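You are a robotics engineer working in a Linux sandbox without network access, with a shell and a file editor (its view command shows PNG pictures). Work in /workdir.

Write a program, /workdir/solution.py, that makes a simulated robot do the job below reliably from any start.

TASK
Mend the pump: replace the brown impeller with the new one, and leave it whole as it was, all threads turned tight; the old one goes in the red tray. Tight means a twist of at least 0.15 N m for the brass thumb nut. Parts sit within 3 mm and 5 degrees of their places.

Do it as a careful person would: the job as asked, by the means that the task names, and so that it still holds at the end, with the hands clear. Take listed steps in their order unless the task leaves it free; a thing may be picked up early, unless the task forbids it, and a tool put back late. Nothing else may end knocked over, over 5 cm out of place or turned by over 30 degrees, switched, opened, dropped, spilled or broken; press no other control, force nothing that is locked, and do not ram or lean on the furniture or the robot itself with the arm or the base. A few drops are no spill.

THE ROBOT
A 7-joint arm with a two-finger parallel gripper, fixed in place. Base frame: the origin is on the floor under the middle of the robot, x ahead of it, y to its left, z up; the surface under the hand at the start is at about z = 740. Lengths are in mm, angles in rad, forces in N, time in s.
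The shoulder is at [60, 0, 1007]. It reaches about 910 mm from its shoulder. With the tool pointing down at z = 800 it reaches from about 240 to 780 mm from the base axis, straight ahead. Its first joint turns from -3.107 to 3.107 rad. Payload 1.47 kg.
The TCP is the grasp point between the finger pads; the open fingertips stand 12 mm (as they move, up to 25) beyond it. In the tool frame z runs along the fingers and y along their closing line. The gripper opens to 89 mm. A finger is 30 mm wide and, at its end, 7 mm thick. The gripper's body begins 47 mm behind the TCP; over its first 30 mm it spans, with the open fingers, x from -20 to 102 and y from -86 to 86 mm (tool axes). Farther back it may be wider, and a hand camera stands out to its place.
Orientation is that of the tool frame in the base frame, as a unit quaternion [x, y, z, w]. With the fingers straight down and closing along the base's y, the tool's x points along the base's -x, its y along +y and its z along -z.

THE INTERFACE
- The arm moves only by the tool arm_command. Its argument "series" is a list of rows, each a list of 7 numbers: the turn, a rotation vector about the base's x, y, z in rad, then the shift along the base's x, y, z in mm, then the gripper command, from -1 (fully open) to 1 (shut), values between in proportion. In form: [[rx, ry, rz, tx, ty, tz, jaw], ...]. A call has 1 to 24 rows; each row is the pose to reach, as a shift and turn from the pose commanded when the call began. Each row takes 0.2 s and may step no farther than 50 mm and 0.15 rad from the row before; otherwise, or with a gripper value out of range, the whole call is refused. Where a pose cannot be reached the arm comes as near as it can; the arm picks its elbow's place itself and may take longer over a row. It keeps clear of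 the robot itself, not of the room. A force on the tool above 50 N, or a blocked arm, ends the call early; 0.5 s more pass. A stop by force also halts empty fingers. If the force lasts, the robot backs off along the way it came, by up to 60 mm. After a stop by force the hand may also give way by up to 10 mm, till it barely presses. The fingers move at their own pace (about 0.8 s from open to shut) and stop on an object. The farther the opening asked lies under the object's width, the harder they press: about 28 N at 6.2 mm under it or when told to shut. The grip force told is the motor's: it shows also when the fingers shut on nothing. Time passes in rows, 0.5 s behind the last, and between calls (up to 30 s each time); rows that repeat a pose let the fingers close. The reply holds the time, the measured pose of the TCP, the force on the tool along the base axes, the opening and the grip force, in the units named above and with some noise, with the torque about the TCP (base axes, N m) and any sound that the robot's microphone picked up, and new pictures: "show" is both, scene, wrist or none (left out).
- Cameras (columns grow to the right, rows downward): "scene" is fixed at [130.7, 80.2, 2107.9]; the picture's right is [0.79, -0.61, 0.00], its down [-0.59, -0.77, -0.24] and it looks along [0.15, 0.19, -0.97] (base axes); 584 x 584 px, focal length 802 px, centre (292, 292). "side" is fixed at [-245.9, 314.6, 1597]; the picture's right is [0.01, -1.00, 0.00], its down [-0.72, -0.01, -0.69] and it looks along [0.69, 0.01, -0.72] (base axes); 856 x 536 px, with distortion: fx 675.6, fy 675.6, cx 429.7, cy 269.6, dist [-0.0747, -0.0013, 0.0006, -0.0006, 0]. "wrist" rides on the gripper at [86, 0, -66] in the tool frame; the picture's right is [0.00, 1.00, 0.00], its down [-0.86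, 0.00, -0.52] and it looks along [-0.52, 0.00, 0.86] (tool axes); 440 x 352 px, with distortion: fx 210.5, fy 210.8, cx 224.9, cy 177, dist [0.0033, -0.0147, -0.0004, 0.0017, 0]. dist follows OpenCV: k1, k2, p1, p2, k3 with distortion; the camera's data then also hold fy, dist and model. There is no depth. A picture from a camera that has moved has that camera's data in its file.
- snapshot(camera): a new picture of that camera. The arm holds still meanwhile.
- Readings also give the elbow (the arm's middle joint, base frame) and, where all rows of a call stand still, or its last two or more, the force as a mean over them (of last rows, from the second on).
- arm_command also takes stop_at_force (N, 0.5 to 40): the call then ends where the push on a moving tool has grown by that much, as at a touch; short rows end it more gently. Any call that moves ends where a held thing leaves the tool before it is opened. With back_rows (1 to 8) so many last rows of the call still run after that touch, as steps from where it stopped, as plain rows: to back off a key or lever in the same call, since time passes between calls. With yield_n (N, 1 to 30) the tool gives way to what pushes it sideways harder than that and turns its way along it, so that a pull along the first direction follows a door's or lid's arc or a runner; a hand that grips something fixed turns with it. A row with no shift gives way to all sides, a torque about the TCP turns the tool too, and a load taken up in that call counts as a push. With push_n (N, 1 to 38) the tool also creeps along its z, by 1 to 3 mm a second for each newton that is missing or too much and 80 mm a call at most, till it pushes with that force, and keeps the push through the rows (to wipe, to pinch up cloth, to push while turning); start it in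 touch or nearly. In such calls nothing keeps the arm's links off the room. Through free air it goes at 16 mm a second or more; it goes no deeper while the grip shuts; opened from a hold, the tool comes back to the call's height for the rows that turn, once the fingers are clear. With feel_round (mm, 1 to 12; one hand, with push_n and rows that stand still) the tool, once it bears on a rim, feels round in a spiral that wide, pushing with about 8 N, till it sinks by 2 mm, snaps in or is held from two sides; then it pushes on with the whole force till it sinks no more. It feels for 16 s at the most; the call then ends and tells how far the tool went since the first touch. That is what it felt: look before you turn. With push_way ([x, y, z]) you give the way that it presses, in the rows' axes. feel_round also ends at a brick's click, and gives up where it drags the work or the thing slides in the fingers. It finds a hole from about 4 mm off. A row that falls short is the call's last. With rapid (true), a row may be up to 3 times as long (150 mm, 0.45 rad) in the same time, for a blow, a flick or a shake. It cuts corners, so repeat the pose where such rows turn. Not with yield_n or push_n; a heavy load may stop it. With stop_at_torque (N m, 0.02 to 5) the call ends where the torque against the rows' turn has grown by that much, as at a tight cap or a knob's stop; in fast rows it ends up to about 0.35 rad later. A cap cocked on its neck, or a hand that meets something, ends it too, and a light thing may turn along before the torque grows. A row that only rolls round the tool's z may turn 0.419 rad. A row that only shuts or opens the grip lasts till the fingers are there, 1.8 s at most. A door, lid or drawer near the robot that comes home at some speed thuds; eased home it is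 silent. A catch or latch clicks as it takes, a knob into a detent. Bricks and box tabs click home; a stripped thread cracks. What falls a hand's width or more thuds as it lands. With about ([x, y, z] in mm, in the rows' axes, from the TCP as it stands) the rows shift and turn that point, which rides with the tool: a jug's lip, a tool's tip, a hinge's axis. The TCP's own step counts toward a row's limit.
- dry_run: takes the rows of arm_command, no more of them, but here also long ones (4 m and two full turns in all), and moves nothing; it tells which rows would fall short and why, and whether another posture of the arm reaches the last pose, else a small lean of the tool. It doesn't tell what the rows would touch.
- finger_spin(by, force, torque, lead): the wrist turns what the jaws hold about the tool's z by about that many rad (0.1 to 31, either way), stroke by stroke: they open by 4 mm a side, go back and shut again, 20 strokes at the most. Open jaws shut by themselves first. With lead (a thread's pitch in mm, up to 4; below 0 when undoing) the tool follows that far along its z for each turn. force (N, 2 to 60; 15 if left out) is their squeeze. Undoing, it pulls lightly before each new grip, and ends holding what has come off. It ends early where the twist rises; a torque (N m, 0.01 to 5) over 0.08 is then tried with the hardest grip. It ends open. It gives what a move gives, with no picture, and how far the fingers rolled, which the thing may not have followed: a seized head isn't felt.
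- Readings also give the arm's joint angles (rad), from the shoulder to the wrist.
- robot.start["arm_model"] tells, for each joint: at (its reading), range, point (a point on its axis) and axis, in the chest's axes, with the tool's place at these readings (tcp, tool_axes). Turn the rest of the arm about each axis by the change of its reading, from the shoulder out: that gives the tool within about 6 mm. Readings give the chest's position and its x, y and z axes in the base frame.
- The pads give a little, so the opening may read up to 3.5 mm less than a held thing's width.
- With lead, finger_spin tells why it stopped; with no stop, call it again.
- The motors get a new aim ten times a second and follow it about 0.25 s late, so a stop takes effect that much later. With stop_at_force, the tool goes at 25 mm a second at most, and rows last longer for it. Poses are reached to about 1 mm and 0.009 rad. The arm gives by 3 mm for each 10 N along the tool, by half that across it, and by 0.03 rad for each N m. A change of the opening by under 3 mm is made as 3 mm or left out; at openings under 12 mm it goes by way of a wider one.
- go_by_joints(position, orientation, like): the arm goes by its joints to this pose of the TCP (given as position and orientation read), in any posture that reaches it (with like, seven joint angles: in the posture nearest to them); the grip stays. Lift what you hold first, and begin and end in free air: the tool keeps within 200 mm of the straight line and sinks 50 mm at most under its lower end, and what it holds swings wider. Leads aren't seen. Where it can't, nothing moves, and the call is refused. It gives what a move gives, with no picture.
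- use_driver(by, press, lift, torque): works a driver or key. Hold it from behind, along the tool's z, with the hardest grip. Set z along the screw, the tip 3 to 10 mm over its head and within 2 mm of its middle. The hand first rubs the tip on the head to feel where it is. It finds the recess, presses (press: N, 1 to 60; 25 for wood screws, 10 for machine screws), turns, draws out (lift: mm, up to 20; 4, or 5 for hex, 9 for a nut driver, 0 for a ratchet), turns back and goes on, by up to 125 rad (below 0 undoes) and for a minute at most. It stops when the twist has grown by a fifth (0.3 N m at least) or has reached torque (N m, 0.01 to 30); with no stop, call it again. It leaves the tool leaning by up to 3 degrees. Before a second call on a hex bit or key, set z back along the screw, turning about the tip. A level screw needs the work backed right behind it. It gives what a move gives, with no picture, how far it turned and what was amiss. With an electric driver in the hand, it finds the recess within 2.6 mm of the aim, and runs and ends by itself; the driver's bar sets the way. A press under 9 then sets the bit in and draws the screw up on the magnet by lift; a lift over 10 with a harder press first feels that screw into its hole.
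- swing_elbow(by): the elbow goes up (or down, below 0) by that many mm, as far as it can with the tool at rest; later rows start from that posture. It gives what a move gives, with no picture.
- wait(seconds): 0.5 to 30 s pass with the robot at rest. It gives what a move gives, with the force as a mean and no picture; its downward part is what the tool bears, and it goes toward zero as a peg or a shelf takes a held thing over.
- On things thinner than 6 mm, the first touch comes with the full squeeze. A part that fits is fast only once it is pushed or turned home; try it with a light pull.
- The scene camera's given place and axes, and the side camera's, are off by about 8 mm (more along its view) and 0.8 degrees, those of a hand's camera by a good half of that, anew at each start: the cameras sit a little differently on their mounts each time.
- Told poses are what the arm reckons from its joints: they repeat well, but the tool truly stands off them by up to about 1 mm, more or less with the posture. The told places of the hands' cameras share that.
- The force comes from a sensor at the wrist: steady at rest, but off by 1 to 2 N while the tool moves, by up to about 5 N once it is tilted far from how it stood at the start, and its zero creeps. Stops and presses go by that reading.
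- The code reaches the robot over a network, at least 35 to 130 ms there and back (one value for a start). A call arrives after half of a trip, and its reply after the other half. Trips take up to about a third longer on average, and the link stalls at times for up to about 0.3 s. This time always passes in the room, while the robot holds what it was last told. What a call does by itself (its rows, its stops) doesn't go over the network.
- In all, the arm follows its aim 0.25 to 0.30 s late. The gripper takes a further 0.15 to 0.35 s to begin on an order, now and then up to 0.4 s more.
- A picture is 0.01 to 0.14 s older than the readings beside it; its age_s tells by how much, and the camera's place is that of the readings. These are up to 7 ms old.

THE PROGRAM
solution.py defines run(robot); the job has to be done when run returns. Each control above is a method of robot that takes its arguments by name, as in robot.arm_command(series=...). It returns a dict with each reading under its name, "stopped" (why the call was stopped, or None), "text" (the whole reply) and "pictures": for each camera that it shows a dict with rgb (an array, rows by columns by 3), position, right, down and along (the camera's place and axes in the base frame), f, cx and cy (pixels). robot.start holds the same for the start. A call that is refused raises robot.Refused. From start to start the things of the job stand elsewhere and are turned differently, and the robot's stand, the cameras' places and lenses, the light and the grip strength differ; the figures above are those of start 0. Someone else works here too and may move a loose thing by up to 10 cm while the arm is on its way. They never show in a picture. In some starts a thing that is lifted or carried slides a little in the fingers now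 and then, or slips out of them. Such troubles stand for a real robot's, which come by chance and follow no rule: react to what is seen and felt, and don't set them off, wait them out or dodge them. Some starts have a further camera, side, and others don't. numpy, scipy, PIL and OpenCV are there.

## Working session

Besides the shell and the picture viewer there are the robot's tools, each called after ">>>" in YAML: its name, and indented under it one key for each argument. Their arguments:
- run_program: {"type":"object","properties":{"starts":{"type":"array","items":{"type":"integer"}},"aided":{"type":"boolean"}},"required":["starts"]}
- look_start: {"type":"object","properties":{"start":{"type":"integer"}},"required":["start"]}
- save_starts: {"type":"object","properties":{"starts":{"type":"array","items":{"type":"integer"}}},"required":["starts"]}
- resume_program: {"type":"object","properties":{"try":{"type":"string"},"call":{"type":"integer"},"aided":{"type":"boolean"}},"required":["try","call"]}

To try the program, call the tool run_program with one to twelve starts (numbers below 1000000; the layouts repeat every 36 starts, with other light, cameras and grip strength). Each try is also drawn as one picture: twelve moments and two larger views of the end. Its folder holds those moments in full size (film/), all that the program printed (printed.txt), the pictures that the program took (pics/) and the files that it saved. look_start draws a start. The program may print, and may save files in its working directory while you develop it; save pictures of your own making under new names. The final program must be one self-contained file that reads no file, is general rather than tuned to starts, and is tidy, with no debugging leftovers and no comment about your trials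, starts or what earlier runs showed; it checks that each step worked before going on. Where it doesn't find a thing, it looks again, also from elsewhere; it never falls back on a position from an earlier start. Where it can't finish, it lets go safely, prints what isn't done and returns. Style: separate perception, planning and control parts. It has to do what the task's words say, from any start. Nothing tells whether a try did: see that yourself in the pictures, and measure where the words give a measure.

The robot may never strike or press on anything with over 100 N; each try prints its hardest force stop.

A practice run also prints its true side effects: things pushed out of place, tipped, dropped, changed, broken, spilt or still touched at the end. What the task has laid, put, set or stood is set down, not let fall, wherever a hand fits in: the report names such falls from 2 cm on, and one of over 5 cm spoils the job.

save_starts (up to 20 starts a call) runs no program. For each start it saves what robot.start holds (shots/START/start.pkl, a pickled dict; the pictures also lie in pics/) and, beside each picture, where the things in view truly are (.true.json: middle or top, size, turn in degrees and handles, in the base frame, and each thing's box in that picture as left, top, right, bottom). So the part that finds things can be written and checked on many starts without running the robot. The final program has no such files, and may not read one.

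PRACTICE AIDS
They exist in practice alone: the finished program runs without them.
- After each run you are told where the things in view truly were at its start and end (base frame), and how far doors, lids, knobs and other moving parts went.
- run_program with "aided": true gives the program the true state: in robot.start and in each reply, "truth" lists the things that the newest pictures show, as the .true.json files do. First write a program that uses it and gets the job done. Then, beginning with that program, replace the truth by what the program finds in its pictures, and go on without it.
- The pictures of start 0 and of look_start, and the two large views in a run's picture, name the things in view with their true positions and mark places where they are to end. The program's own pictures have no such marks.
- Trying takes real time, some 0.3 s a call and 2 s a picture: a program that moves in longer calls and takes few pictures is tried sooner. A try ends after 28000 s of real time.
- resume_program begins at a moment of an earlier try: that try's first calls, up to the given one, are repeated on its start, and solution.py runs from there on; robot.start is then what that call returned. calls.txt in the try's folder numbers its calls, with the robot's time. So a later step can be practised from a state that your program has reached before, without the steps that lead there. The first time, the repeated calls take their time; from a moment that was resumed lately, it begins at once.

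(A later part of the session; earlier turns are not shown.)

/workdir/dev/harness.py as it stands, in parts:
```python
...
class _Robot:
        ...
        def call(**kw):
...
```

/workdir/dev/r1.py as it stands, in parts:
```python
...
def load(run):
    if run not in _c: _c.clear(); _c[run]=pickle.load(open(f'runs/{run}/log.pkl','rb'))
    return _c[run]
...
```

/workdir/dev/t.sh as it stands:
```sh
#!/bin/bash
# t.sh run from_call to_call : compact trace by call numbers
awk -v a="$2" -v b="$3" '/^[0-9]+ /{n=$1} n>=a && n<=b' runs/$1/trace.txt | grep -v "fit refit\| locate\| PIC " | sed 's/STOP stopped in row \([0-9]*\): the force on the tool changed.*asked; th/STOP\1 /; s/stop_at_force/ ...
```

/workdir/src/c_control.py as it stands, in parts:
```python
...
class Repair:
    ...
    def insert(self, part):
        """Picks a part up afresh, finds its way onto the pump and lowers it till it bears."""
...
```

>>> run_program:
  starts: [23,26,33,34,35,3]
  aided: true

```text
start 23: the program ran to its end; ended at 2741 s after 960 calls; force stops 0; side effects: none; picture: runs/029_start23/film.png
truly, at the start (base frame, mm): grey pump cover middle [428.0, 499.0, 878.0], turned -45.0 degrees; new impeller middle [491.0, 300.0, 761.0], turned 27.0 degrees; brass thumb nut middle [388.0, 538.0, 878.0], turned -45.0 degrees; brass thumb nut middle [467.0, 459.0, 878.0], turned -45.0 degrees; black strainer middle [428.0, 499.0, 887.0], turned -45.0 degrees; pump scrap top [598.0, 414.0, 750.0], turned -45.0 degrees
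truly, at the end (base frame, mm): grey pump cover middle [432.0, 500.0, 878.0], turned -45.0 degrees; new impeller middle [431.0, 500.0, 866.0], turned 74.0 degrees; brass thumb nut middle [391.0, 540.0, 878.0], turned -155.0 degrees; brass thumb nut middle [591.0, 328.0, 753.0], turned 21.0 degrees; black strainer middle [628.0, 239.0, 756.0], turned -45.0 degrees; brown impeller middle [598.0, 412.0, 765.0], turned -45.0 degrees; pump scrap top [598.0, 414.0, 750.0], turned -45.0 degrees; red tray middle [598.0, 414.0, 755.0], turned -45.0 degrees; grey tray middle [456.0, 471.0, 747.0], turned -45.0 degrees; blue cooler pump middle [437.0, 506.0, 814.0], turned -45.0 degrees; pump leaflet middle [666.0, 711.0, 873.0], turned -49.0 degrees
While trying to press on the new impeller: DROP 24.
While trying to press on the new impeller: DROP 36.
While trying to screw on the second nut: DROP 11.
While trying to screw on the second nut: DROP 52.
While trying to screw on the second nut: the thumb nut is not where it was.
While trying to screw on the second nut: the fingers met something on their way to the thumb nut.
While trying to screw on the first nut: DROP 35.
While trying to screw on the first nut: the fingers met something on their way to the thumb nut.
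While trying to screw on the first nut: the fingers met something on their way to the thumb nut.
While trying to screw on the first nut: DROP 23.
While trying to screw on the first nut: the fingers met something on their way to the thumb nut.
While trying to screw on the first nut: the fingers met something on their way to the thumb nut.
While trying to screw on the first nut: the fingers met something on their way to the thumb nut.
While trying to screw on the first nut: the fingers met something on their way to the thumb nut.
While trying to screw on the first nut: the fingers met something on their way to the thumb nut.
While trying to screw on the first nut: the fingers met something on their way to the thumb nut.
Not done: screw on the first nut; put the pump back in its place; press on the strainer; see that the brown impeller is in the red tray

start 26: the program ran to its end; ended at 1553 s after 498 calls; force stops 0; side effects: none; picture: runs/029_start26/film.png
truly, at the start (base frame, mm): grey pump cover middle [392.0, 605.0, 878.0], turned -45.0 degrees; new impeller middle [501.0, 398.0, 761.0], turned 158.0 degrees; brass thumb nut middle [353.0, 644.0, 878.0], turned -45.0 degrees; brass thumb nut middle [432.0, 565.0, 878.0], turned -45.0 degrees; black strainer middle [392.0, 605.0, 887.0], turned -45.0 degrees; pump scrap top [562.0, 520.0, 750.0], turned -45.0 degrees
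truly, at the end (base frame, mm): grey pump cover middle [637.0, 337.0, 752.0], turned -45.0 degrees; new impeller middle [377.0, 592.0, 878.0], turned 73.0 degrees; brass thumb nut middle [529.0, 297.0, 747.0], turned 134.0 degrees; brass thumb nut middle [718.0, 150.0, 747.0], turned -46.0 degrees; black strainer middle [626.0, 224.0, 756.0], turned -45.0 degrees; brown impeller middle [556.0, 510.0, 765.0], turned -44.0 degrees; pump scrap top [562.0, 519.0, 750.0], turned -45.0 degrees; red tray middle [562.0, 519.0, 755.0], turned -45.0 degrees; blue cooler pump middle [393.0, 591.0, 814.0], turned -45.0 degrees; grey tray middle [421.0, 576.0, 747.0], turned -45.0 degrees; pump leaflet middle [623.0, 764.0, 873.0], turned -42.0 degrees
While trying to press on the new impeller: DROP 37.
While trying to press on the new impeller: DROP 5.
While trying to press on the new impeller: the fingers closed to 41.6 mm, not on the part.
While trying to press on the new impeller: the new impeller is not where it was.
While trying to press on the new impeller: the new impeller is not where it was.
While trying to press on the new impeller: the new impeller is not where it was.
While trying to press on the new impeller: the new impeller is not where it was.
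While trying to press on the new impeller: the new impeller is not where it was.
While trying to press on the new impeller: the new impeller is not where it was.
While trying to press on the new impeller: the new impeller is not where it was.
Not done: press on the new impeller; put on the cover; screw on the second nut; screw on the first nut; put the pump back in its place; press on the strainer; see that the brown impeller is in the red tray

start 33: the program ran to its end; ended at 1409 s after 441 calls; force stops 0; side effects: none; picture: runs/029_start33/film.png
truly, at the start (base frame, mm): grey pump cover middle [357.0, 499.0, 878.0], turned -45.0 degrees; new impeller middle [460.0, 336.0, 761.0], turned 104.0 degrees; brass thumb nut middle [317.0, 538.0, 878.0], turned -45.0 degrees; brass thumb nut middle [397.0, 459.0, 878.0], turned -45.0 degrees; black strainer middle [357.0, 499.0, 887.0], turned -45.0 degrees; pump scrap top [527.0, 414.0, 750.0], turned -45.0 degrees; blue cooler pump middle [363.0, 505.0, 814.0], turned -45.0 degrees; grey tray middle [385.0, 470.0, 747.0], turned -45.0 degrees
truly, at the end (base frame, mm): grey pump cover middle [162.0, 659.0, 752.0], turned 38.0 degrees; new impeller middle [366.0, 487.0, 880.0], turned 69.0 degrees; brass thumb nut middle [646.0, 302.0, 747.0], turned 134.0 degrees; brass thumb nut middle [514.0, 210.0, 747.0], turned 133.0 degrees; black strainer middle [578.0, 255.0, 756.0], turned -45.0 degrees; brown impeller middle [527.0, 415.0, 765.0], turned -45.0 degrees; pump scrap top [527.0, 414.0, 750.0], turned -45.0 degrees; blue cooler pump middle [364.0, 504.0, 814.0], turned -45.0 degrees; grey tray middle [385.0, 470.0, 747.0], turned -45.0 degrees
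While trying to press on the new impeller: DROP 33.
While trying to press on the new impeller: the new impeller is not where it was.
While trying to press on the new impeller: the fingers closed to 41.6 mm, not on the part.
While trying to press on the new impeller: the new impeller is not where it was.
While trying to press on the new impeller: the new impeller is not where it was.
While trying to press on the new impeller: the new impeller is not where it was.
While trying to press on the new impeller: the fingers closed to 41.6 mm, not on the part.
While trying to press on the new impeller: the new impeller is not where it was.
While trying to press on the new impeller: the new impeller is not where it was.
While trying to press on the new impeller: the new impeller is not where it was.
Not done: press on the new impeller; put on the cover; screw on the second nut; screw on the first nut; put the pump back in its place; press on the strainer; see that the brown impeller is in the red tray

start 34: the program ran to its end; ended at 2455 s after 871 calls; force stops 0; side effects: none; picture: runs/029_start34/film.png
truly, at the start (base frame, mm): grey pump cover middle [286.0, 499.0, 878.0], turned -45.0 degrees; new impeller middle [376.0, 355.0, 761.0], turned 115.0 degrees; brass thumb nut middle [247.0, 538.0, 878.0], turned -45.0 degrees; brass thumb nut middle [326.0, 459.0, 878.0], turned -45.0 degrees; black strainer middle [286.0, 499.0, 887.0], turned -45.0 degrees; pump scrap top [456.0, 414.0, 750.0], turned -45.0 degrees; red tray middle [456.0, 414.0, 755.0], turned -45.0 degrees
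truly, at the end (base frame, mm): grey pump cover middle [288.0, 499.0, 878.0], turned -45.0 degrees; new impeller middle [288.0, 499.0, 866.0], turned 14.0 degrees; brass thumb nut middle [248.0, 539.0, 878.0], turned -75.0 degrees; brass thumb nut middle [360.0, 423.0, 758.0], turned 44.0 degrees; black strainer middle [487.0, 239.0, 756.0], turned -45.0 degrees; brown impeller middle [470.0, 403.0, 765.0], turned -44.0 degrees; pump scrap top [462.0, 412.0, 750.0], turned -44.0 degrees; blue cooler pump middle [294.0, 506.0, 814.0], turned -45.0 degrees; grey tray middle [315.0, 471.0, 747.0], turned -45.0 degrees; red tray middle [462.0, 412.0, 755.0], turned -44.0 degrees; pump leaflet middle [544.0, 682.0, 873.0], turned -47.0 degrees
While trying to press on the new impeller: DROP 20.
While trying to press on the new impeller: DROP 0.
While trying to screw on the second nut: DROP 55.
While trying to screw on the second nut: DROP 11.
While trying to screw on the first nut: DROP 34.
While trying to screw on the first nut: DROP 34.
While trying to screw on the first nut: the fingers met something on their way to the thumb nut.
While trying to screw on the first nut: the fingers met something on their way to the thumb nut.
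While trying to screw on the first nut: the fingers met something on their way to the thumb nut.
While trying to screw on the first nut: the fingers met something on their way to the thumb nut.
While trying to screw on the first nut: the fingers met something on their way to the thumb nut.
While trying to screw on the first nut: the fingers met something on their way to the thumb nut.
While trying to screw on the first nut: the fingers met something on their way to the thumb nut.
While trying to screw on the first nut: the fingers met something on their way to the thumb nut.
Not done: screw on the first nut; put the pump back in its place; press on the strainer; see that the brown impeller is in the red tray

start 35: the program ran to its end; ended at 2041 s after 709 calls; force stops 0; side effects: none; picture: runs/029_start35/film.png
truly, at the start (base frame, mm): grey pump cover middle [428.0, 499.0, 878.0], turned -45.0 degrees; new impeller middle [544.0, 313.0, 761.0], turned 36.0 degrees; brass thumb nut middle [388.0, 538.0, 878.0], turned -45.0 degrees; brass thumb nut middle [467.0, 459.0, 878.0], turned -45.0 degrees; black strainer middle [428.0, 499.0, 887.0], turned -45.0 degrees; pump scrap top [598.0, 414.0, 750.0], turned -45.0 degrees
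truly, at the end (base frame, mm): grey pump cover middle [427.0, 499.0, 878.0], turned -45.0 degrees; new impeller middle [427.0, 498.0, 866.0], turned -44.0 degrees; brass thumb nut middle [387.0, 537.0, 878.0], turned -3.0 degrees; brass thumb nut middle [593.0, 327.0, 753.0], turned 127.0 degrees; black strainer middle [668.0, 271.0, 756.0], turned -45.0 degrees; brown impeller middle [601.0, 414.0, 765.0], turned -43.0 degrees; pump scrap top [601.0, 417.0, 750.0], turned -44.0 degrees; red tray middle [601.0, 417.0, 755.0], turned -44.0 degrees; grey tray middle [456.0, 470.0, 747.0], turned -45.0 degrees; blue cooler pump middle [433.0, 505.0, 814.0], turned -45.0 degrees; pump leaflet middle [667.0, 702.0, 873.0], turned -51.0 degrees
While trying to press on the new impeller: DROP 0.
While trying to press on the new impeller: DROP 36.
While trying to screw on the second nut: DROP 18.
While trying to screw on the second nut: DROP 0.
While trying to screw on the first nut: DROP 19.
While trying to screw on the first nut: the fingers closed to 18.4 mm, not on the part.
While trying to screw on the first nut: the fingers closed to 18.4 mm, not on the part.
While trying to screw on the first nut: the fingers met something on their way to the thumb nut.
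While trying to screw on the first nut: the fingers met something on their way to the thumb nut.
While trying to screw on the first nut: the fingers met something on their way to the thumb nut.
While trying to screw on the first nut: the fingers met something on their way to the thumb nut.
While trying to screw on the first nut: the fingers met something on their way to the thumb nut.
While trying to screw on the first nut: the fingers met something on their way to the thumb nut.
While trying to screw on the first nut: the fingers met something on their way to the thumb nut.
Not done: screw on the first nut; put the pump back in its place; press on the strainer; see that the brown impeller is in the red tray

start 3: the program ran to its end; ended at 2272 s after 807 calls; force stops 0; side effects: none; picture: runs/029_start3/film.png
truly, at the start (base frame, mm): grey pump cover middle [357.0, 499.0, 878.0], turned -45.0 degrees; new impeller middle [384.0, 327.0, 761.0], turned -46.0 degrees; brass thumb nut middle [317.0, 538.0, 878.0], turned -45.0 degrees; brass thumb nut middle [397.0, 459.0, 878.0], turned -45.0 degrees; black strainer middle [357.0, 499.0, 887.0], turned -45.0 degrees; pump scrap top [527.0, 414.0, 750.0], turned -45.0 degrees
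truly, at the end (base frame, mm): grey pump cover middle [359.0, 497.0, 878.0], turned -45.0 degrees; new impeller middle [359.0, 497.0, 866.0], turned -45.0 degrees; brass thumb nut middle [319.0, 537.0, 878.0], turned 165.0 degrees; brass thumb nut middle [398.0, 457.0, 878.0], turned -103.0 degrees; black strainer middle [359.0, 497.0, 887.0], turned 128.0 degrees; brown impeller middle [526.0, 414.0, 765.0], turned -45.0 degrees; pump scrap top [528.0, 414.0, 750.0], turned -45.0 degrees; red tray middle [528.0, 414.0, 755.0], turned -45.0 degrees; blue cooler pump middle [365.0, 504.0, 814.0], turned -45.0 degrees; grey tray middle [386.0, 471.0, 747.0], turned -45.0 degrees; pump leaflet middle [603.0, 701.0, 873.0], turned -41.0 degrees
While trying to press on the new impeller: DROP 36.
While trying to press on the new impeller: DROP 53.
While trying to screw on the second nut: DROP 0.
While trying to screw on the second nut: DROP 19.
While trying to screw on the first nut: DROP 37.
While trying to screw on the first nut: DROP 0.
While trying to press on the strainer: DROP 14.
While trying to press on the strainer: DROP 0.
```

```bash
cd /workdir; cat > dev/ev2.sh <<'EOF'
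#!/bin/bash
# ev2.sh run from_step : events incl. truth above the pump, with call numbers
awk -v s="$2" '/^===== STEP/{k=$3} /^[0-9]+ /{n=$1} k>=s && /STEP|PRINT|  rest|TRUE|Error|REFUSED/{ if(/  rest/){if(p)next;p=1}else p=0; if(/TRUE/ && $NF<3 && /(9[0-9][0-9]|878|887|866|814)\.\]/)next; if(/TRUE/&&/(leaflet|tray|scrap|cover)/)next; if(/PRINT|rest/)print n":"$0; else print}' runs/$1/trace.txt | sed 's/  */ /g; s/===== //; s/after call.*$//; s/\(\.[0-9]\)[0-9]\([] ]\)/\1\2/g; s/PRINT While trying to [^:]*://; s/brass thumb //; s/ e=.* S=/ S=/; s/the fingers met something on their way.*/MET/; s/the [a-z ]* is not where it was./NW/; s/\. / /g; s/\.\]/]/' | cut -c1-100 | awk '/STEP/{printf "\n%s",$0;next}{printf " |%s",$0}END{print ""}'
EOF
chmod +x dev/ev2.sh; for s in 23 26 33; do echo "### $s"; dev/ev2.sh 029_start$s 7 | cut -c1-1300; done
```

```text
### 23

STEP 7 press on the new impeller  |154: DROP 24. | TRUE new impeller [435 472 883] 11.0 6 |172: rest t0 [435.6 474.6 867.3] yaw=-49.1 tilt=5.8 S=0.7 E=36 | TRUE new impeller [111 675 922] 175.0 4 | TRUE new impeller [111 676 755] 175.0 0 | TRUE brass weight of 500 g [ -35 1096 779] 135.0 0 |203: rest t0 [111.6 677.0 739.5] yaw=115.0 tilt=0.1 S=0.7 E=41 |217: DROP 36. | TRUE new impeller [409 509 883] -161.0 23 |235: rest t0 [403.5 513.0 868.2] yaw=-44.6 tilt=22.5 S=0.7 E=41 | TRUE new impeller [632 112 755] 96.0 0 |267: rest t0 [632.2 112.7 739.5] yaw=-144.1 tilt=0.1 S=0.6 E=26 | TRUE new impeller [428 499 895] 75.0 0
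STEP 8 put on the cover 
STEP 9 screw on the second nut  |341: DROP 11. | TRUE nut [406 504 883] -97.0 90 |373: rest t90 [406.9 504.4 871.1] yaw=-7.3 tilt=0.1 S=0.6 E=7 | TRUE nut [138 643 925] 100.0 121 | TRUE nut [712 147 747] -47.0 0 | TRUE nut [126 644 752] 86.0 90 |408: rest t90 [126.1 644.9 740.6] yaw=176.1 tilt=0.3 S=0.7 E=21 | TRUE nut [228 638 922] -40.0 60 | TRUE nut [239 657 747] -47.0 0 | TRUE nut [712 147 747] -47.0 0 |445: rest t0 [239.5 658.0 739.6] yaw=58.1 tilt=0.5 S=0.9 E=37 |459: DROP 52. | TRUE nut [279 663 747] 139.0 180 |479: rest t180 [278.8 663.4 740.2] yaw=57.8 tilt=0.9 S=0.9 E=54 | TRUE nut [680 44 921] -97.0 165 | TRUE nut [712 147 747] -47.0 0 | TRUE nut [682 26 751] -149.0 90 |514: rest t90 [682.3 27.4 739.6] yaw=-58.1 tilt=0.8 S=0.7 E=24 | TRUE nut [219 629 924] -39.0 60 | TRUE nut [229 662 747] -46.0 0 | TRUE nut [712 147 747] -47.0 0 | TRUE nut [284 641 747] -47.0 0 |550: rest t0 [229.1 658.4 729.5 ] yaw=57.2 tilt=17.7 S=0.0 E=-46 |550: NW |570: rest t0 [284.0 641.9 739.9] yaw=58.5 tilt=0.4 S=0.9 E=38 |578: MET | TRUE nut [712 147 747] -47.0 0 | TRUE nut [392 539 884] -139.0 0
STEP 10 screw on the first nut  |631: DROP 35. | TRUE nut [516 247 753] -120.0 180 |649: rest t180 [516.0 247.5 746.9] yaw=-45.1 tilt=1.2 S=0.8 E=41 |655: MET |675: rest t180 [516.1 247.6 746.7] yaw=-45.1 tilt=1.0 S=0.8 E=45 |680: MET |700: rest t180 [515.9 247.7 746.7] yaw=-45.1 tilt=1.2 S=0.8 E=41 | TRUE nut [720 56 918] 143.0 179 |736: rest t180 [719.8 30.0 740.6] yaw=25.4 tilt=0.4 S=0.8 E=40 | TRUE nut [716 51 921] 142.0 165 | TRUE nut [713 43 752] -172.0 90 |769: rest t90 [713.4 44.2 740.4] yaw=-81.2 tilt=0.1 S=0.7 E=22 | TRUE nut [708 122 923] 17.0 60 | TRUE nut [714 142 747] 35.0 0 |805: rest t0 [713.9 143.0 740.1] yaw=73.8 tilt=0.1 S=0.9 E=41 |819: DROP 23. |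 TRUE nut [591 328 753] 21.0 0 |837: rest t0 [591.1 328.6 745.9] yaw=74.1 tilt=1.0 S=0.9 E=33 |842: MET |860: rest t0 [591.2 328.5 746.0] yaw=74.1 tilt=0.9 S=0.9 E=33 |865: MET |883: rest t0 [591.2 328.5 746.2] yaw=74.1 tilt=0.8 S=0.9 E=33 |888: MET |906: rest t0 [591.3 328.4 746.2] yaw=74.1 tilt=0.8 S=0.9 E=34 |911: MET |929: rest t0 [591.3 328.3 746.0] yaw=74.1 tilt=0.8 S=0.9 E=33 |934: MET |952: rest t0 [591.2 328.6 746.0] yaw=74.1 tilt=0.8 S=0.9 E=33 |957: MET |957:PRINT Not done: screw on the first nut; put the pump back in its place; press on the strainer; s
STEP 99 draw the hand clear 
### 26

STEP 7 press on the new impeller  |168: DROP 37. | TRUE new impeller [400 565 883] 145.0 13 |186: rest t0 [402.5 561.5 866.7] yaw=-35.5 tilt=12.6 S=0.7 E=33 | TRUE new impeller [133 679 925] 146.0 13 | TRUE new impeller [143 680 755] 64.0 0 |218: rest t0 [143.9 679.7 739.5] yaw=-116.1 tilt=0.1 S=0.8 E=47 |232: DROP 5. | TRUE new impeller [377 592 878] 73.0 44 |265: rest t131 [556.9 658.4 737.4] yaw=-132.1 tilt=7.0 S=0.5 E=2 |271: the fingers closed to 41.6 mm, not on the part. |303: rest t131 [647.9 83.4 732.8] yaw=57.1 tilt=25.4 S=0.4 E=-13 |303: NW |335: rest t131 [353.5 346.0 726.7] yaw=72.6 tilt=15.0 S=0.3 E=-27 |335: NW |367: rest t180 [671.2 34.9 746.8] yaw=43.0 tilt=17.9 S=0.2 E=-40 |367: NW |399: rest t131 [360.2 507.0 867.7] yaw=44.2 tilt=6.5 S=0.5 E=-5 |399: NW |431: rest t180 [614.8 593.4 746.6] yaw=-132.6 tilt=18.0 S=0.2 E=-35 |431: NW |463: rest t131 [615.5 113.7 730.8] yaw=47.4 tilt=20.6 S=0.3 E=-30 |463: NW |495: rest t180 [663.5 566.7 741.4] yaw=-133.7 tilt=18.7 S=0.2 E=-27 |495: NW |495:PRINT Not done: press on the new impeller; put on the cover; screw on the second nut; screw on t
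STEP 99 draw the hand clear 
### 33

STEP 7 press on the new impeller  |154: DROP 33. | TRUE new impeller [366 487 880] 69.0 44 |186: rest t131 [590.2 0.3 736.7] yaw=45.4 tilt=26.8 S=0.4 E=-14 |186: NW |218: rest t131 [306.0 415.1 859.8] yaw=45.2 tilt=5.6 S=0.5 E=6 |223: the fingers closed to 41.6 mm, not on the part. |255: rest t180 [566.1 536.2 721.2] yaw=-137.0 tilt=19.6 S=0.3 E=-30 |255: NW |287: rest t180 [ 0.5 501.6 741.3] yaw=-46.0 tilt=19.5 S=0.4 E=-8 |287: NW |319: rest t180 [616.8 501.4 740.4] yaw=-126.6 tilt=21.8 S=0.2 E=-43 |319: NW |351: rest t131 [279.9 437.5 859.3] yaw=44.9 tilt=6.3 S=0.6 E=10 |356: the fingers closed to 41.6 mm, not on the part. |374: rest t180 [385.4 428.6 741.4] yaw=135.2 tilt=19.0 S=0.3 E=-8 |374: NW |406: rest t131 [551.0 -30.3 740.1 ] yaw=38.4 tilt=0.7 S=0.4 E=-14 |406: NW |438: rest t180 [ 31.5 478.2 749.8] yaw=13.4 tilt=19.5 S=0.4 E=-14 |438: NW |438:PRINT Not done: press on the new impeller; put on the cover; screw on the second nut; screw on t
STEP 99 draw the hand clear 
```

```bash
cd /workdir && for s in 34 35 3; do echo "### $s"; dev/ev2.sh 029_start$s 7 | cut -c1-1100; done
```

```text
### 34

STEP 7 press on the new impeller  |154: DROP 20. | TRUE new impeller [298 477 884] 135.0 6 |172: rest t0 [298.7 477.5 867.9] yaw=-44.8 tilt=5.8 S=0.7 E=33 | TRUE new impeller [595 190 921] -55.0 6 | TRUE new impeller [595 191 755] -56.0 0 |204: rest t0 [595.7 189.4 740.0] yaw=124.1 tilt=0.1 S=0.7 E=37 |219: DROP 0. | TRUE new impeller [286 498 867] -47.0 0 |237: rest t0 [287.0 496.5 851.6] yaw=-47.4 tilt=0.1 S=0.9 E=46 | TRUE new impeller [286 496 895] 14.0 0
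STEP 8 put on the cover 
STEP 9 screw on the second nut  |299: DROP 55. | TRUE nut [460 583 752] 120.0 90 |331: rest t90 [461.2 581.5 740.6] yaw=-150.1 tilt=1.8 S=0.7 E=20 | TRUE nut [656 237 923] 26.0 75 | TRUE nut [559 286 747] 135.0 0 | TRUE nut [654 240 747] 40.0 0 |366: rest t0 [654.5 238.5 740.2] yaw=116.0 tilt=0.2 S=0.9 E=42 |380: DROP 11. | TRUE nut [282 529 878] 79.0 180 | TRUE nut [559 286 747] 135.0 0 |396: rest t180 [283.3 528.5 871.9] yaw=-45.0 tilt=0.8 S=0.8 E=48 | TRUE nut [663 202 921] 81.0 165 | TRUE nut [659 218 752] 12.0 90 |429: rest t90 [660.0 216.6 740.3] yaw=101.5 tilt=0.3 S=0.7 E=20 | TRUE nut [648 234 924] -39.0 60 | TRUE nut [559 286 747] 135.0 0 | TRUE nut [641 253 747] -58.0 0 |464: rest t0 [642.2 251.4 740.4] yaw=107.5 tilt=0.2 S=1.0 E=42 | TRUE nut [248 538 899] -58.0 0 | TRUE nut [559 286 747] 135.0 0 | TRUE nut [248 539 884] -58.0 0
STEP 10 screw on the first nut  |510: DROP 34. | TRUE nut [377 366 753] 64.0 180 |530: rest t180 [378.0 365.3 747.1] yaw=-44.8 tilt=0.4 S=0.8 E=36 | TRUE nut [648 238 920] 135.0 165 | TRUE nut [649 255 752] 16.0 90 |563: rest t90 [653.5 255.6 741 ] yaw=105.7 tilt=17.6 S=0.7 E=25 | TRUE nut [647 264 923] -71.0 60 | TRUE nut [648 287 747] -78.0 0 |598: rest t0 [649.4 285.2 740.2] yaw=70.4 tilt=0.3 S=1.0 E=42 |612: DROP 34. | TRUE nut [360 423 758] 44.0 90 |644: rest t90 [361.3 421.5 746.0] yaw=-45.0 tilt=0.6 S=0.7 E=23 |649: MET |681: rest t90 [361.4 421.6 746.1] yaw=-44.3 tilt=0.5 S=0.7 E=27 |687: MET |705: rest t90 [363.7 424.1 747.1] yaw=-42.7 tilt=18.3 S=0.7 E=21 |710: MET |742: rest t90 [361.4 421.7 746.2] yaw=-44.6 tilt=0.5 S=0.7 E=25 |748: MET |766: rest t90 [361.3 421.5 745.6] yaw=-45.2 tilt=0.5 S=0.7 E=27 |771: MET |803: rest t90 [361.4 421.5 746.2] yaw=-45.2 tilt=0.5 S=0.7 E=24 |808: MET |826: rest t90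 [361.4 421.6 746.0] yaw=-45.0 tilt=0.6 S=0.7 E=23 |831: MET |863: rest t90 [361.5 421.7 746.2] yaw=-44.4 tilt=0.4 S=0.7 E=24 |868: MET |868:PRINT Not done: screw on the first n
STEP 99 draw the hand clear 
### 35

STEP 7 press on the new impeller  |155: DROP 0. | TRUE new impeller [427 498 867] 12.0 0 |173: rest t0 [426.3 497.9 851.5] yaw=-48.4 tilt=0.7 S=0.9 E=44 |187: DROP 36. | TRUE new impeller [443 480 884] 69.0 27 |219: rest t0 [447.2 473.8 869.5] yaw=-47.6 tilt=27.0 S=0.7 E=37 | TRUE new impeller [715 87 930] -70.0 27 | TRUE new impeller [727 85 755] -67.0 0 |251: rest t0 [725.7 85.4 739.3] yaw=172.8 tilt=1.5 S=0.7 E=27 | TRUE new impeller [426 499 895] -45.0 0
STEP 8 put on the cover 
STEP 9 screw on the second nut  |312: DROP 18. |330: rest t0 [396.9 525.9 870.9] yaw=-45.2 tilt=0.3 S=0.9 E=37 | TRUE nut [241 633 923] 26.0 30 | TRUE nut [572 203 747] -46.0 0 | TRUE nut [252 641 747] 26.0 0 |365: rest t0 [252.1 641.3 739.5] yaw=-149.0 tilt=0.6 S=0.9 E=37 |380: DROP 0. | TRUE nut [388 538 884] 36.0 0 | TRUE nut [572 203 747] -46.0 0 |398: rest t0 [387.2 538.1 876.6] yaw=-45.2 tilt=0.2 S=0.9 E=40 | TRUE nut [237 630 922] 8.0 31 | TRUE nut [248 637 747] 13.0 0 |433: rest t0 [247.8 636.6 739.8] yaw=-70.0 tilt=0.6 S=0.9 E=36 | TRUE nut [572 203 747] -46.0 0 | TRUE nut [387 539 899] 13.0 0 | TRUE nut [387 537 884] 13.0 0
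STEP 10 screw on the first nut  | TRUE nut [572 203 747] -46.0 0 |479: DROP 19. | TRUE nut [590 319 753] 133.0 180 |499: rest t180 [589.8 319.2 747.0] yaw=-45.1 tilt=0.5 S=0.8 E=43 |505: the fingers closed to 18.4 mm, not on the part. |525: rest t180 [590.9 321.8 746.8] yaw=-45.1 tilt=0.4 S=0.7 E=35 |531: the fingers closed to 18.4 mm, not on the part. | TRUE nut [593 327 753] 127.0 180 |551: rest t180 [592.3 327 746.6] yaw=-45.0 tilt=0.5 S=0.8 E=35 |556: MET |576: rest t180 [592.2 327.0 746.5] yaw=-45.1 tilt=0.8 S=0.7 E=34 |581: MET |601: rest t180 [592.3 327.0 746.6] yaw=-45.1 tilt=0.1 S=0.8 E=35 |606: MET |626: rest t180 [592.3 327.1 746.8] yaw=-45.1 tilt=0.6 S=0.7 E=34 |631: MET |651: rest t180 [592.3 327.0 746.6 ] yaw=-45.1 tilt=0.5 S=0.8 E=39 |656: MET |676: rest t180 [592.3 327.0 746.9] yaw=-45.0 tilt=0.4 S=0.7 E=36 |681: MET |701: rest t180 [592.3 326.7 746.6] yaw=-45.0 tilt=1.4 S=0.8 E=38 |706: MET |706:PRINT Not done: screw on the first nut; put the pump back in its place; press on the strainer; s
STEP 99 draw the hand clear 
### 3

STEP 7 press on the new impeller  |154: DROP 36. | TRUE new impeller [363 461 881] -45.0 0 |172: rest t0 [362.6 460.6 865.4] yaw=-45.1 tilt=0.3 S=0.7 E=41 |186: DROP 53. | TRUE new impeller [396 458 881] -37.0 0 |204: rest t0 [396.0 457.2 865.5] yaw=-36.7 tilt=0.3 S=0.8 E=47 | TRUE new impeller [357 497 896] -45.0 0
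STEP 8 put on the cover 
STEP 9 screw on the second nut  |266: DROP 0. | TRUE nut [318 538 884] 132.0 0 |284: rest t0 [317.5 537.0 876.9 ] yaw=-44.7 tilt=0.3 S=0.9 E=39 | TRUE nut [629 144 921] -159.0 30 | TRUE nut [625 279 747] 133.0 0 | TRUE nut [627 157 747] -156.0 0 |319: rest t0 [627.2 156.7 740.1] yaw=25.8 tilt=0.0 S=0.9 E=40 |333: DROP 19. | TRUE nut [625 279 747] 133.0 0 |351: rest t0 [327.2 522.4 871.0] yaw=-44.3 tilt=0.4 S=0.9 E=38 | TRUE nut [642 157 922] -176.0 30 | TRUE nut [637 168 747] -177.0 0 |386: rest t0 [636.9 168.0 740.2] yaw=-74.6 tilt=0.2 S=0.9 E=40 | TRUE nut [625 279 747] 133.0 0 | TRUE nut [318 536 899] -177.0 0 | TRUE nut [317 536 884] -177.0 0
STEP 10 screw on the first nut  | TRUE nut [625 279 747] 133.0 0 |432: DROP 37. | TRUE nut [468 368 753] 1.0 180 |452: rest t180 [467.5 367.9 746.9 ] yaw=-45.0 tilt=0.1 S=0.7 E=35 | TRUE nut [633 61 919] -75.0 180 | TRUE nut [654 50 747] -79.0 180 |487: rest t180 [653.7 49.5 740.7] yaw=58.2 tilt=0.6 S=0.7 E=28 | TRUE nut [628 70 921] -116.0 165 | TRUE nut [645 67 751] -124.0 90 |522: rest t90 [644.8 66.8 740.1] yaw=-34.9 tilt=1.2 S=0.7 E=19 | TRUE nut [655 78 923] -126.0 60 | TRUE nut [676 74 747] -145.0 0 |557: rest t0 [676.2 74.0 740.1] yaw=-9.8 tilt=0.0 S=0.9 E=38 |573: DROP 0. | TRUE nut [398 457 884] -154.0 0 |591: rest t0 [397.8 457.2 877.1] yaw=-44.3 tilt=0.5 S=0.9 E=39 | TRUE nut [637 151 921] -84.0 30 | TRUE nut [635 164 747] -84.0 0 |626: rest t0 [634.6 164.1 740.0] yaw=25.8 tilt=0.2 S=0.9 E=40 | TRUE nut [398 456 899] -86.0 1 | TRUE nut [398 456 884] -86.0 0
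STEP 11 put the pump back in its place 
STEP 12 press on the strainer  |673: DROP 14. | TRUE black strainer [370 479 898] -42.0 33 |705: rest t0 [364.2 485.7 884.0] yaw=-46.5 tilt=32.5 S=0.8 E=32 | TRUE black strainer [185 646 930] 129.0 3 | TRUE black strainer [184 647 756] 129.0 0 |739: rest t0 [184.1 646.5 739.0] yaw=124.7 tilt=0.3 S=0.8 E=42 |754: DROP 0. | TRUE black strainer [358 496 889] 127.0 0 |772: rest t0 [357.8 495.1 871.7 ] yaw=-45.2 tilt=0.6 S=0.9 E=49
STEP 13 see that the brown impeller is in the red tray 
STEP 99 draw the hand clear 
```

```bash
cd /workdir && for n in 655 680 842 865 888; do dev/t.sh 029_start23 $n $n | grep -v PRINT; done; dev/t.sh 029_start23 704 707; echo; for n in 505 531 556 581 606; do dev/t.sh 029_start35 $n $n | grep -v PRINT; done; echo; for n in 649 687 710 748; do dev/t.sh 029_start34 $n $n | grep -v PRINT; done; cat > dev/pic.py <<'EOF'
# pic.py run:call ... : logged wrist pictures side by side
import sys; sys.path.insert(0,'dev')
from r1 import *
ims=[]
for a in sys.argv[1:]:
    r,c=a.split(':'); L,F=load(r); n,w,o=min((l for l in L if 'wrist' in l[2]['pictures']),key=lambda l:abs(l[0]-int(c))); ims.append(np.asarray(o['pictures']['wrist']['rgb'])[...,::-1])
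while len(ims)%3: ims.append(ims[0]*0)
cv2.imwrite('dev/v/a.png',np.vstack([np.hstack(ims[i:i+3]) for i in range(0,len(ims),3)]))
EOF
python3 dev/pic.py 029_start23:645 029_start23:831 029_start23:837 029_start35:545 029_start34:638 029_start34:644
```

```text
655 touch.rise n=5 p=[510.6,251.6,781.2] r=143.1 tl=14.8 F=[-1.5,-1.1,0.6] g=36.0/0.1 q=0.57,0.00,-1.5 {saf: 5} STOP5 e commanded pose now lies on the ro 
680 touch.rise n=5 p=[513.3,241.7,781.3] r=-120.3 tl=14.7 F=[-0.5,-0.9,-0.8] g=36.0/0.1 q=0.47,0.01,2.2 {saf: 5} STOP5 e commanded pose now lies on the ro 
842 touch.rise n=5 p=[584.0,321.1,782.7] r=43.2 tl=29.7 F=[-0.8,-1.0,-0.6] g=35.6/0.0 q=0.35,0.22,-0.5 {saf: 5} STOP5 e commanded pose now lies on the ro 
865 touch.rise n=5 p=[585.3,319.5,782.6] r=54.5 tl=29.9 F=[-0.8,-1.1,0.0] g=35.6/0.0 q=0.20,0.37,-0.9 {saf: 5} STOP5 e commanded pose now lies on the ro 
888 touch.rise n=5 p=[587.4,318.8,782.3] r=-117.1 tl=29.7 F=[-1.4,-1.2,1.1] g=35.6/0.1 q=0.56,-0.02,1.6 {saf: 5} STOP5 e commanded pose now lies on the ro 
704 grasp.move n=3 p=[516.5,247.9,790.1] r=17.1 F=[-0.6,-0.4,-0.3] g=36.0/0.1 q=0.41,0.10,0.2 {saf: 8} 
705 touch.rise n=6 p=[516.6,248.5,778.3] r=17.1 F=[-0.9,-0.4,0.2] g=36.0/0.1 q=0.41,0.10,0.2 {saf: 5} STOP6 e commanded pose now lies on the ro 
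706 grasp.rise n=1 p=[515.8,247.2,779.4] r=17.1 F=[-0.6,-0.4,-0.2] g=36.0/0.0 q=0.41,0.10,0.2 
707 grip.open n=1 p=[516.4,248.2,779.3] r=17.1 F=[-0.7,-0.3,-0.4] g=22.4/27.8 q=0.41,0.10,0.2 
 grasped thumb nut [-0.3 0. 17.5] -117.73

505 grip.open n=1 p=[587.5,316.4,782.2] r=-117.8 tl=15.4 F=[-1.3,1.5,7.6] g=18.4/27.5 q=0.76,-0.27,2.1 
531 grip.open n=1 p=[587.0,319.6,782.0] r=54.4 tl=15.3 F=[-0.8,1.6,8.9] g=18.4/19.8 q=0.39,0.14,-0.5 
556 touch.rise n=5 p=[587.2,322.8,780.9] r=43.1 tl=14.9 F=[-0.1,0.1,1.6] g=35.6/0.1 q=0.46,0.09,-0.2 {saf: 5} STOP5 e commanded pose now lies on the ro 
581 touch.rise n=5 p=[587.3,323.6,784.2] r=31.5 tl=15.0 F=[0.1,-0.4,1.5] g=35.6/0.1 q=0.51,0.04,0.0 {saf: 5} STOP5 e commanded pose now lies on the ro 
606 touch.rise n=5 p=[587.2,324.1,783.6] r=31.6 tl=15.0 F=[0.8,-0.2,1.5] g=35.6/0.0 q=0.52,0.03,0.0 {saf: 5} STOP5 e commanded pose now lies on the ro 

649 touch.rise n=8 p=[366.6,417.1,791.3] r=-45.1 tl=14.9 F=[-0.6,0.1,2.7] g=35.9/0.0 q=0.85,0.01,1.3 {saf: 5} STOP5 e commanded pose now lies on the ro 
687 touch.rise n=7 p=[371.6,412.7,792.7] r=-44.0 tl=29.7 F=[-0.3,0.4,2.3] g=35.9/0.0 q=0.72,0.04,0.9 {saf: 5} STOP4 e commanded pose now lies on the ro 
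710 touch.rise n=8 p=[367.3,416.4,791.6] r=-42.6 tl=14.8 F=[-0.2,0.5,2.4] g=35.9/0.1 q=0.77,0.09,1.3 {saf: 5} STOP6 e commanded pose now lies on the ro 
748 touch.rise n=7 p=[371.1,413.1,792.3] r=-44.5 tl=29.8 F=[-0.2,1.2,1.5] g=35.9/0.0 q=0.73,0.02,0.9 {saf: 5} STOP5 e commanded pose now lies on the ro 
```

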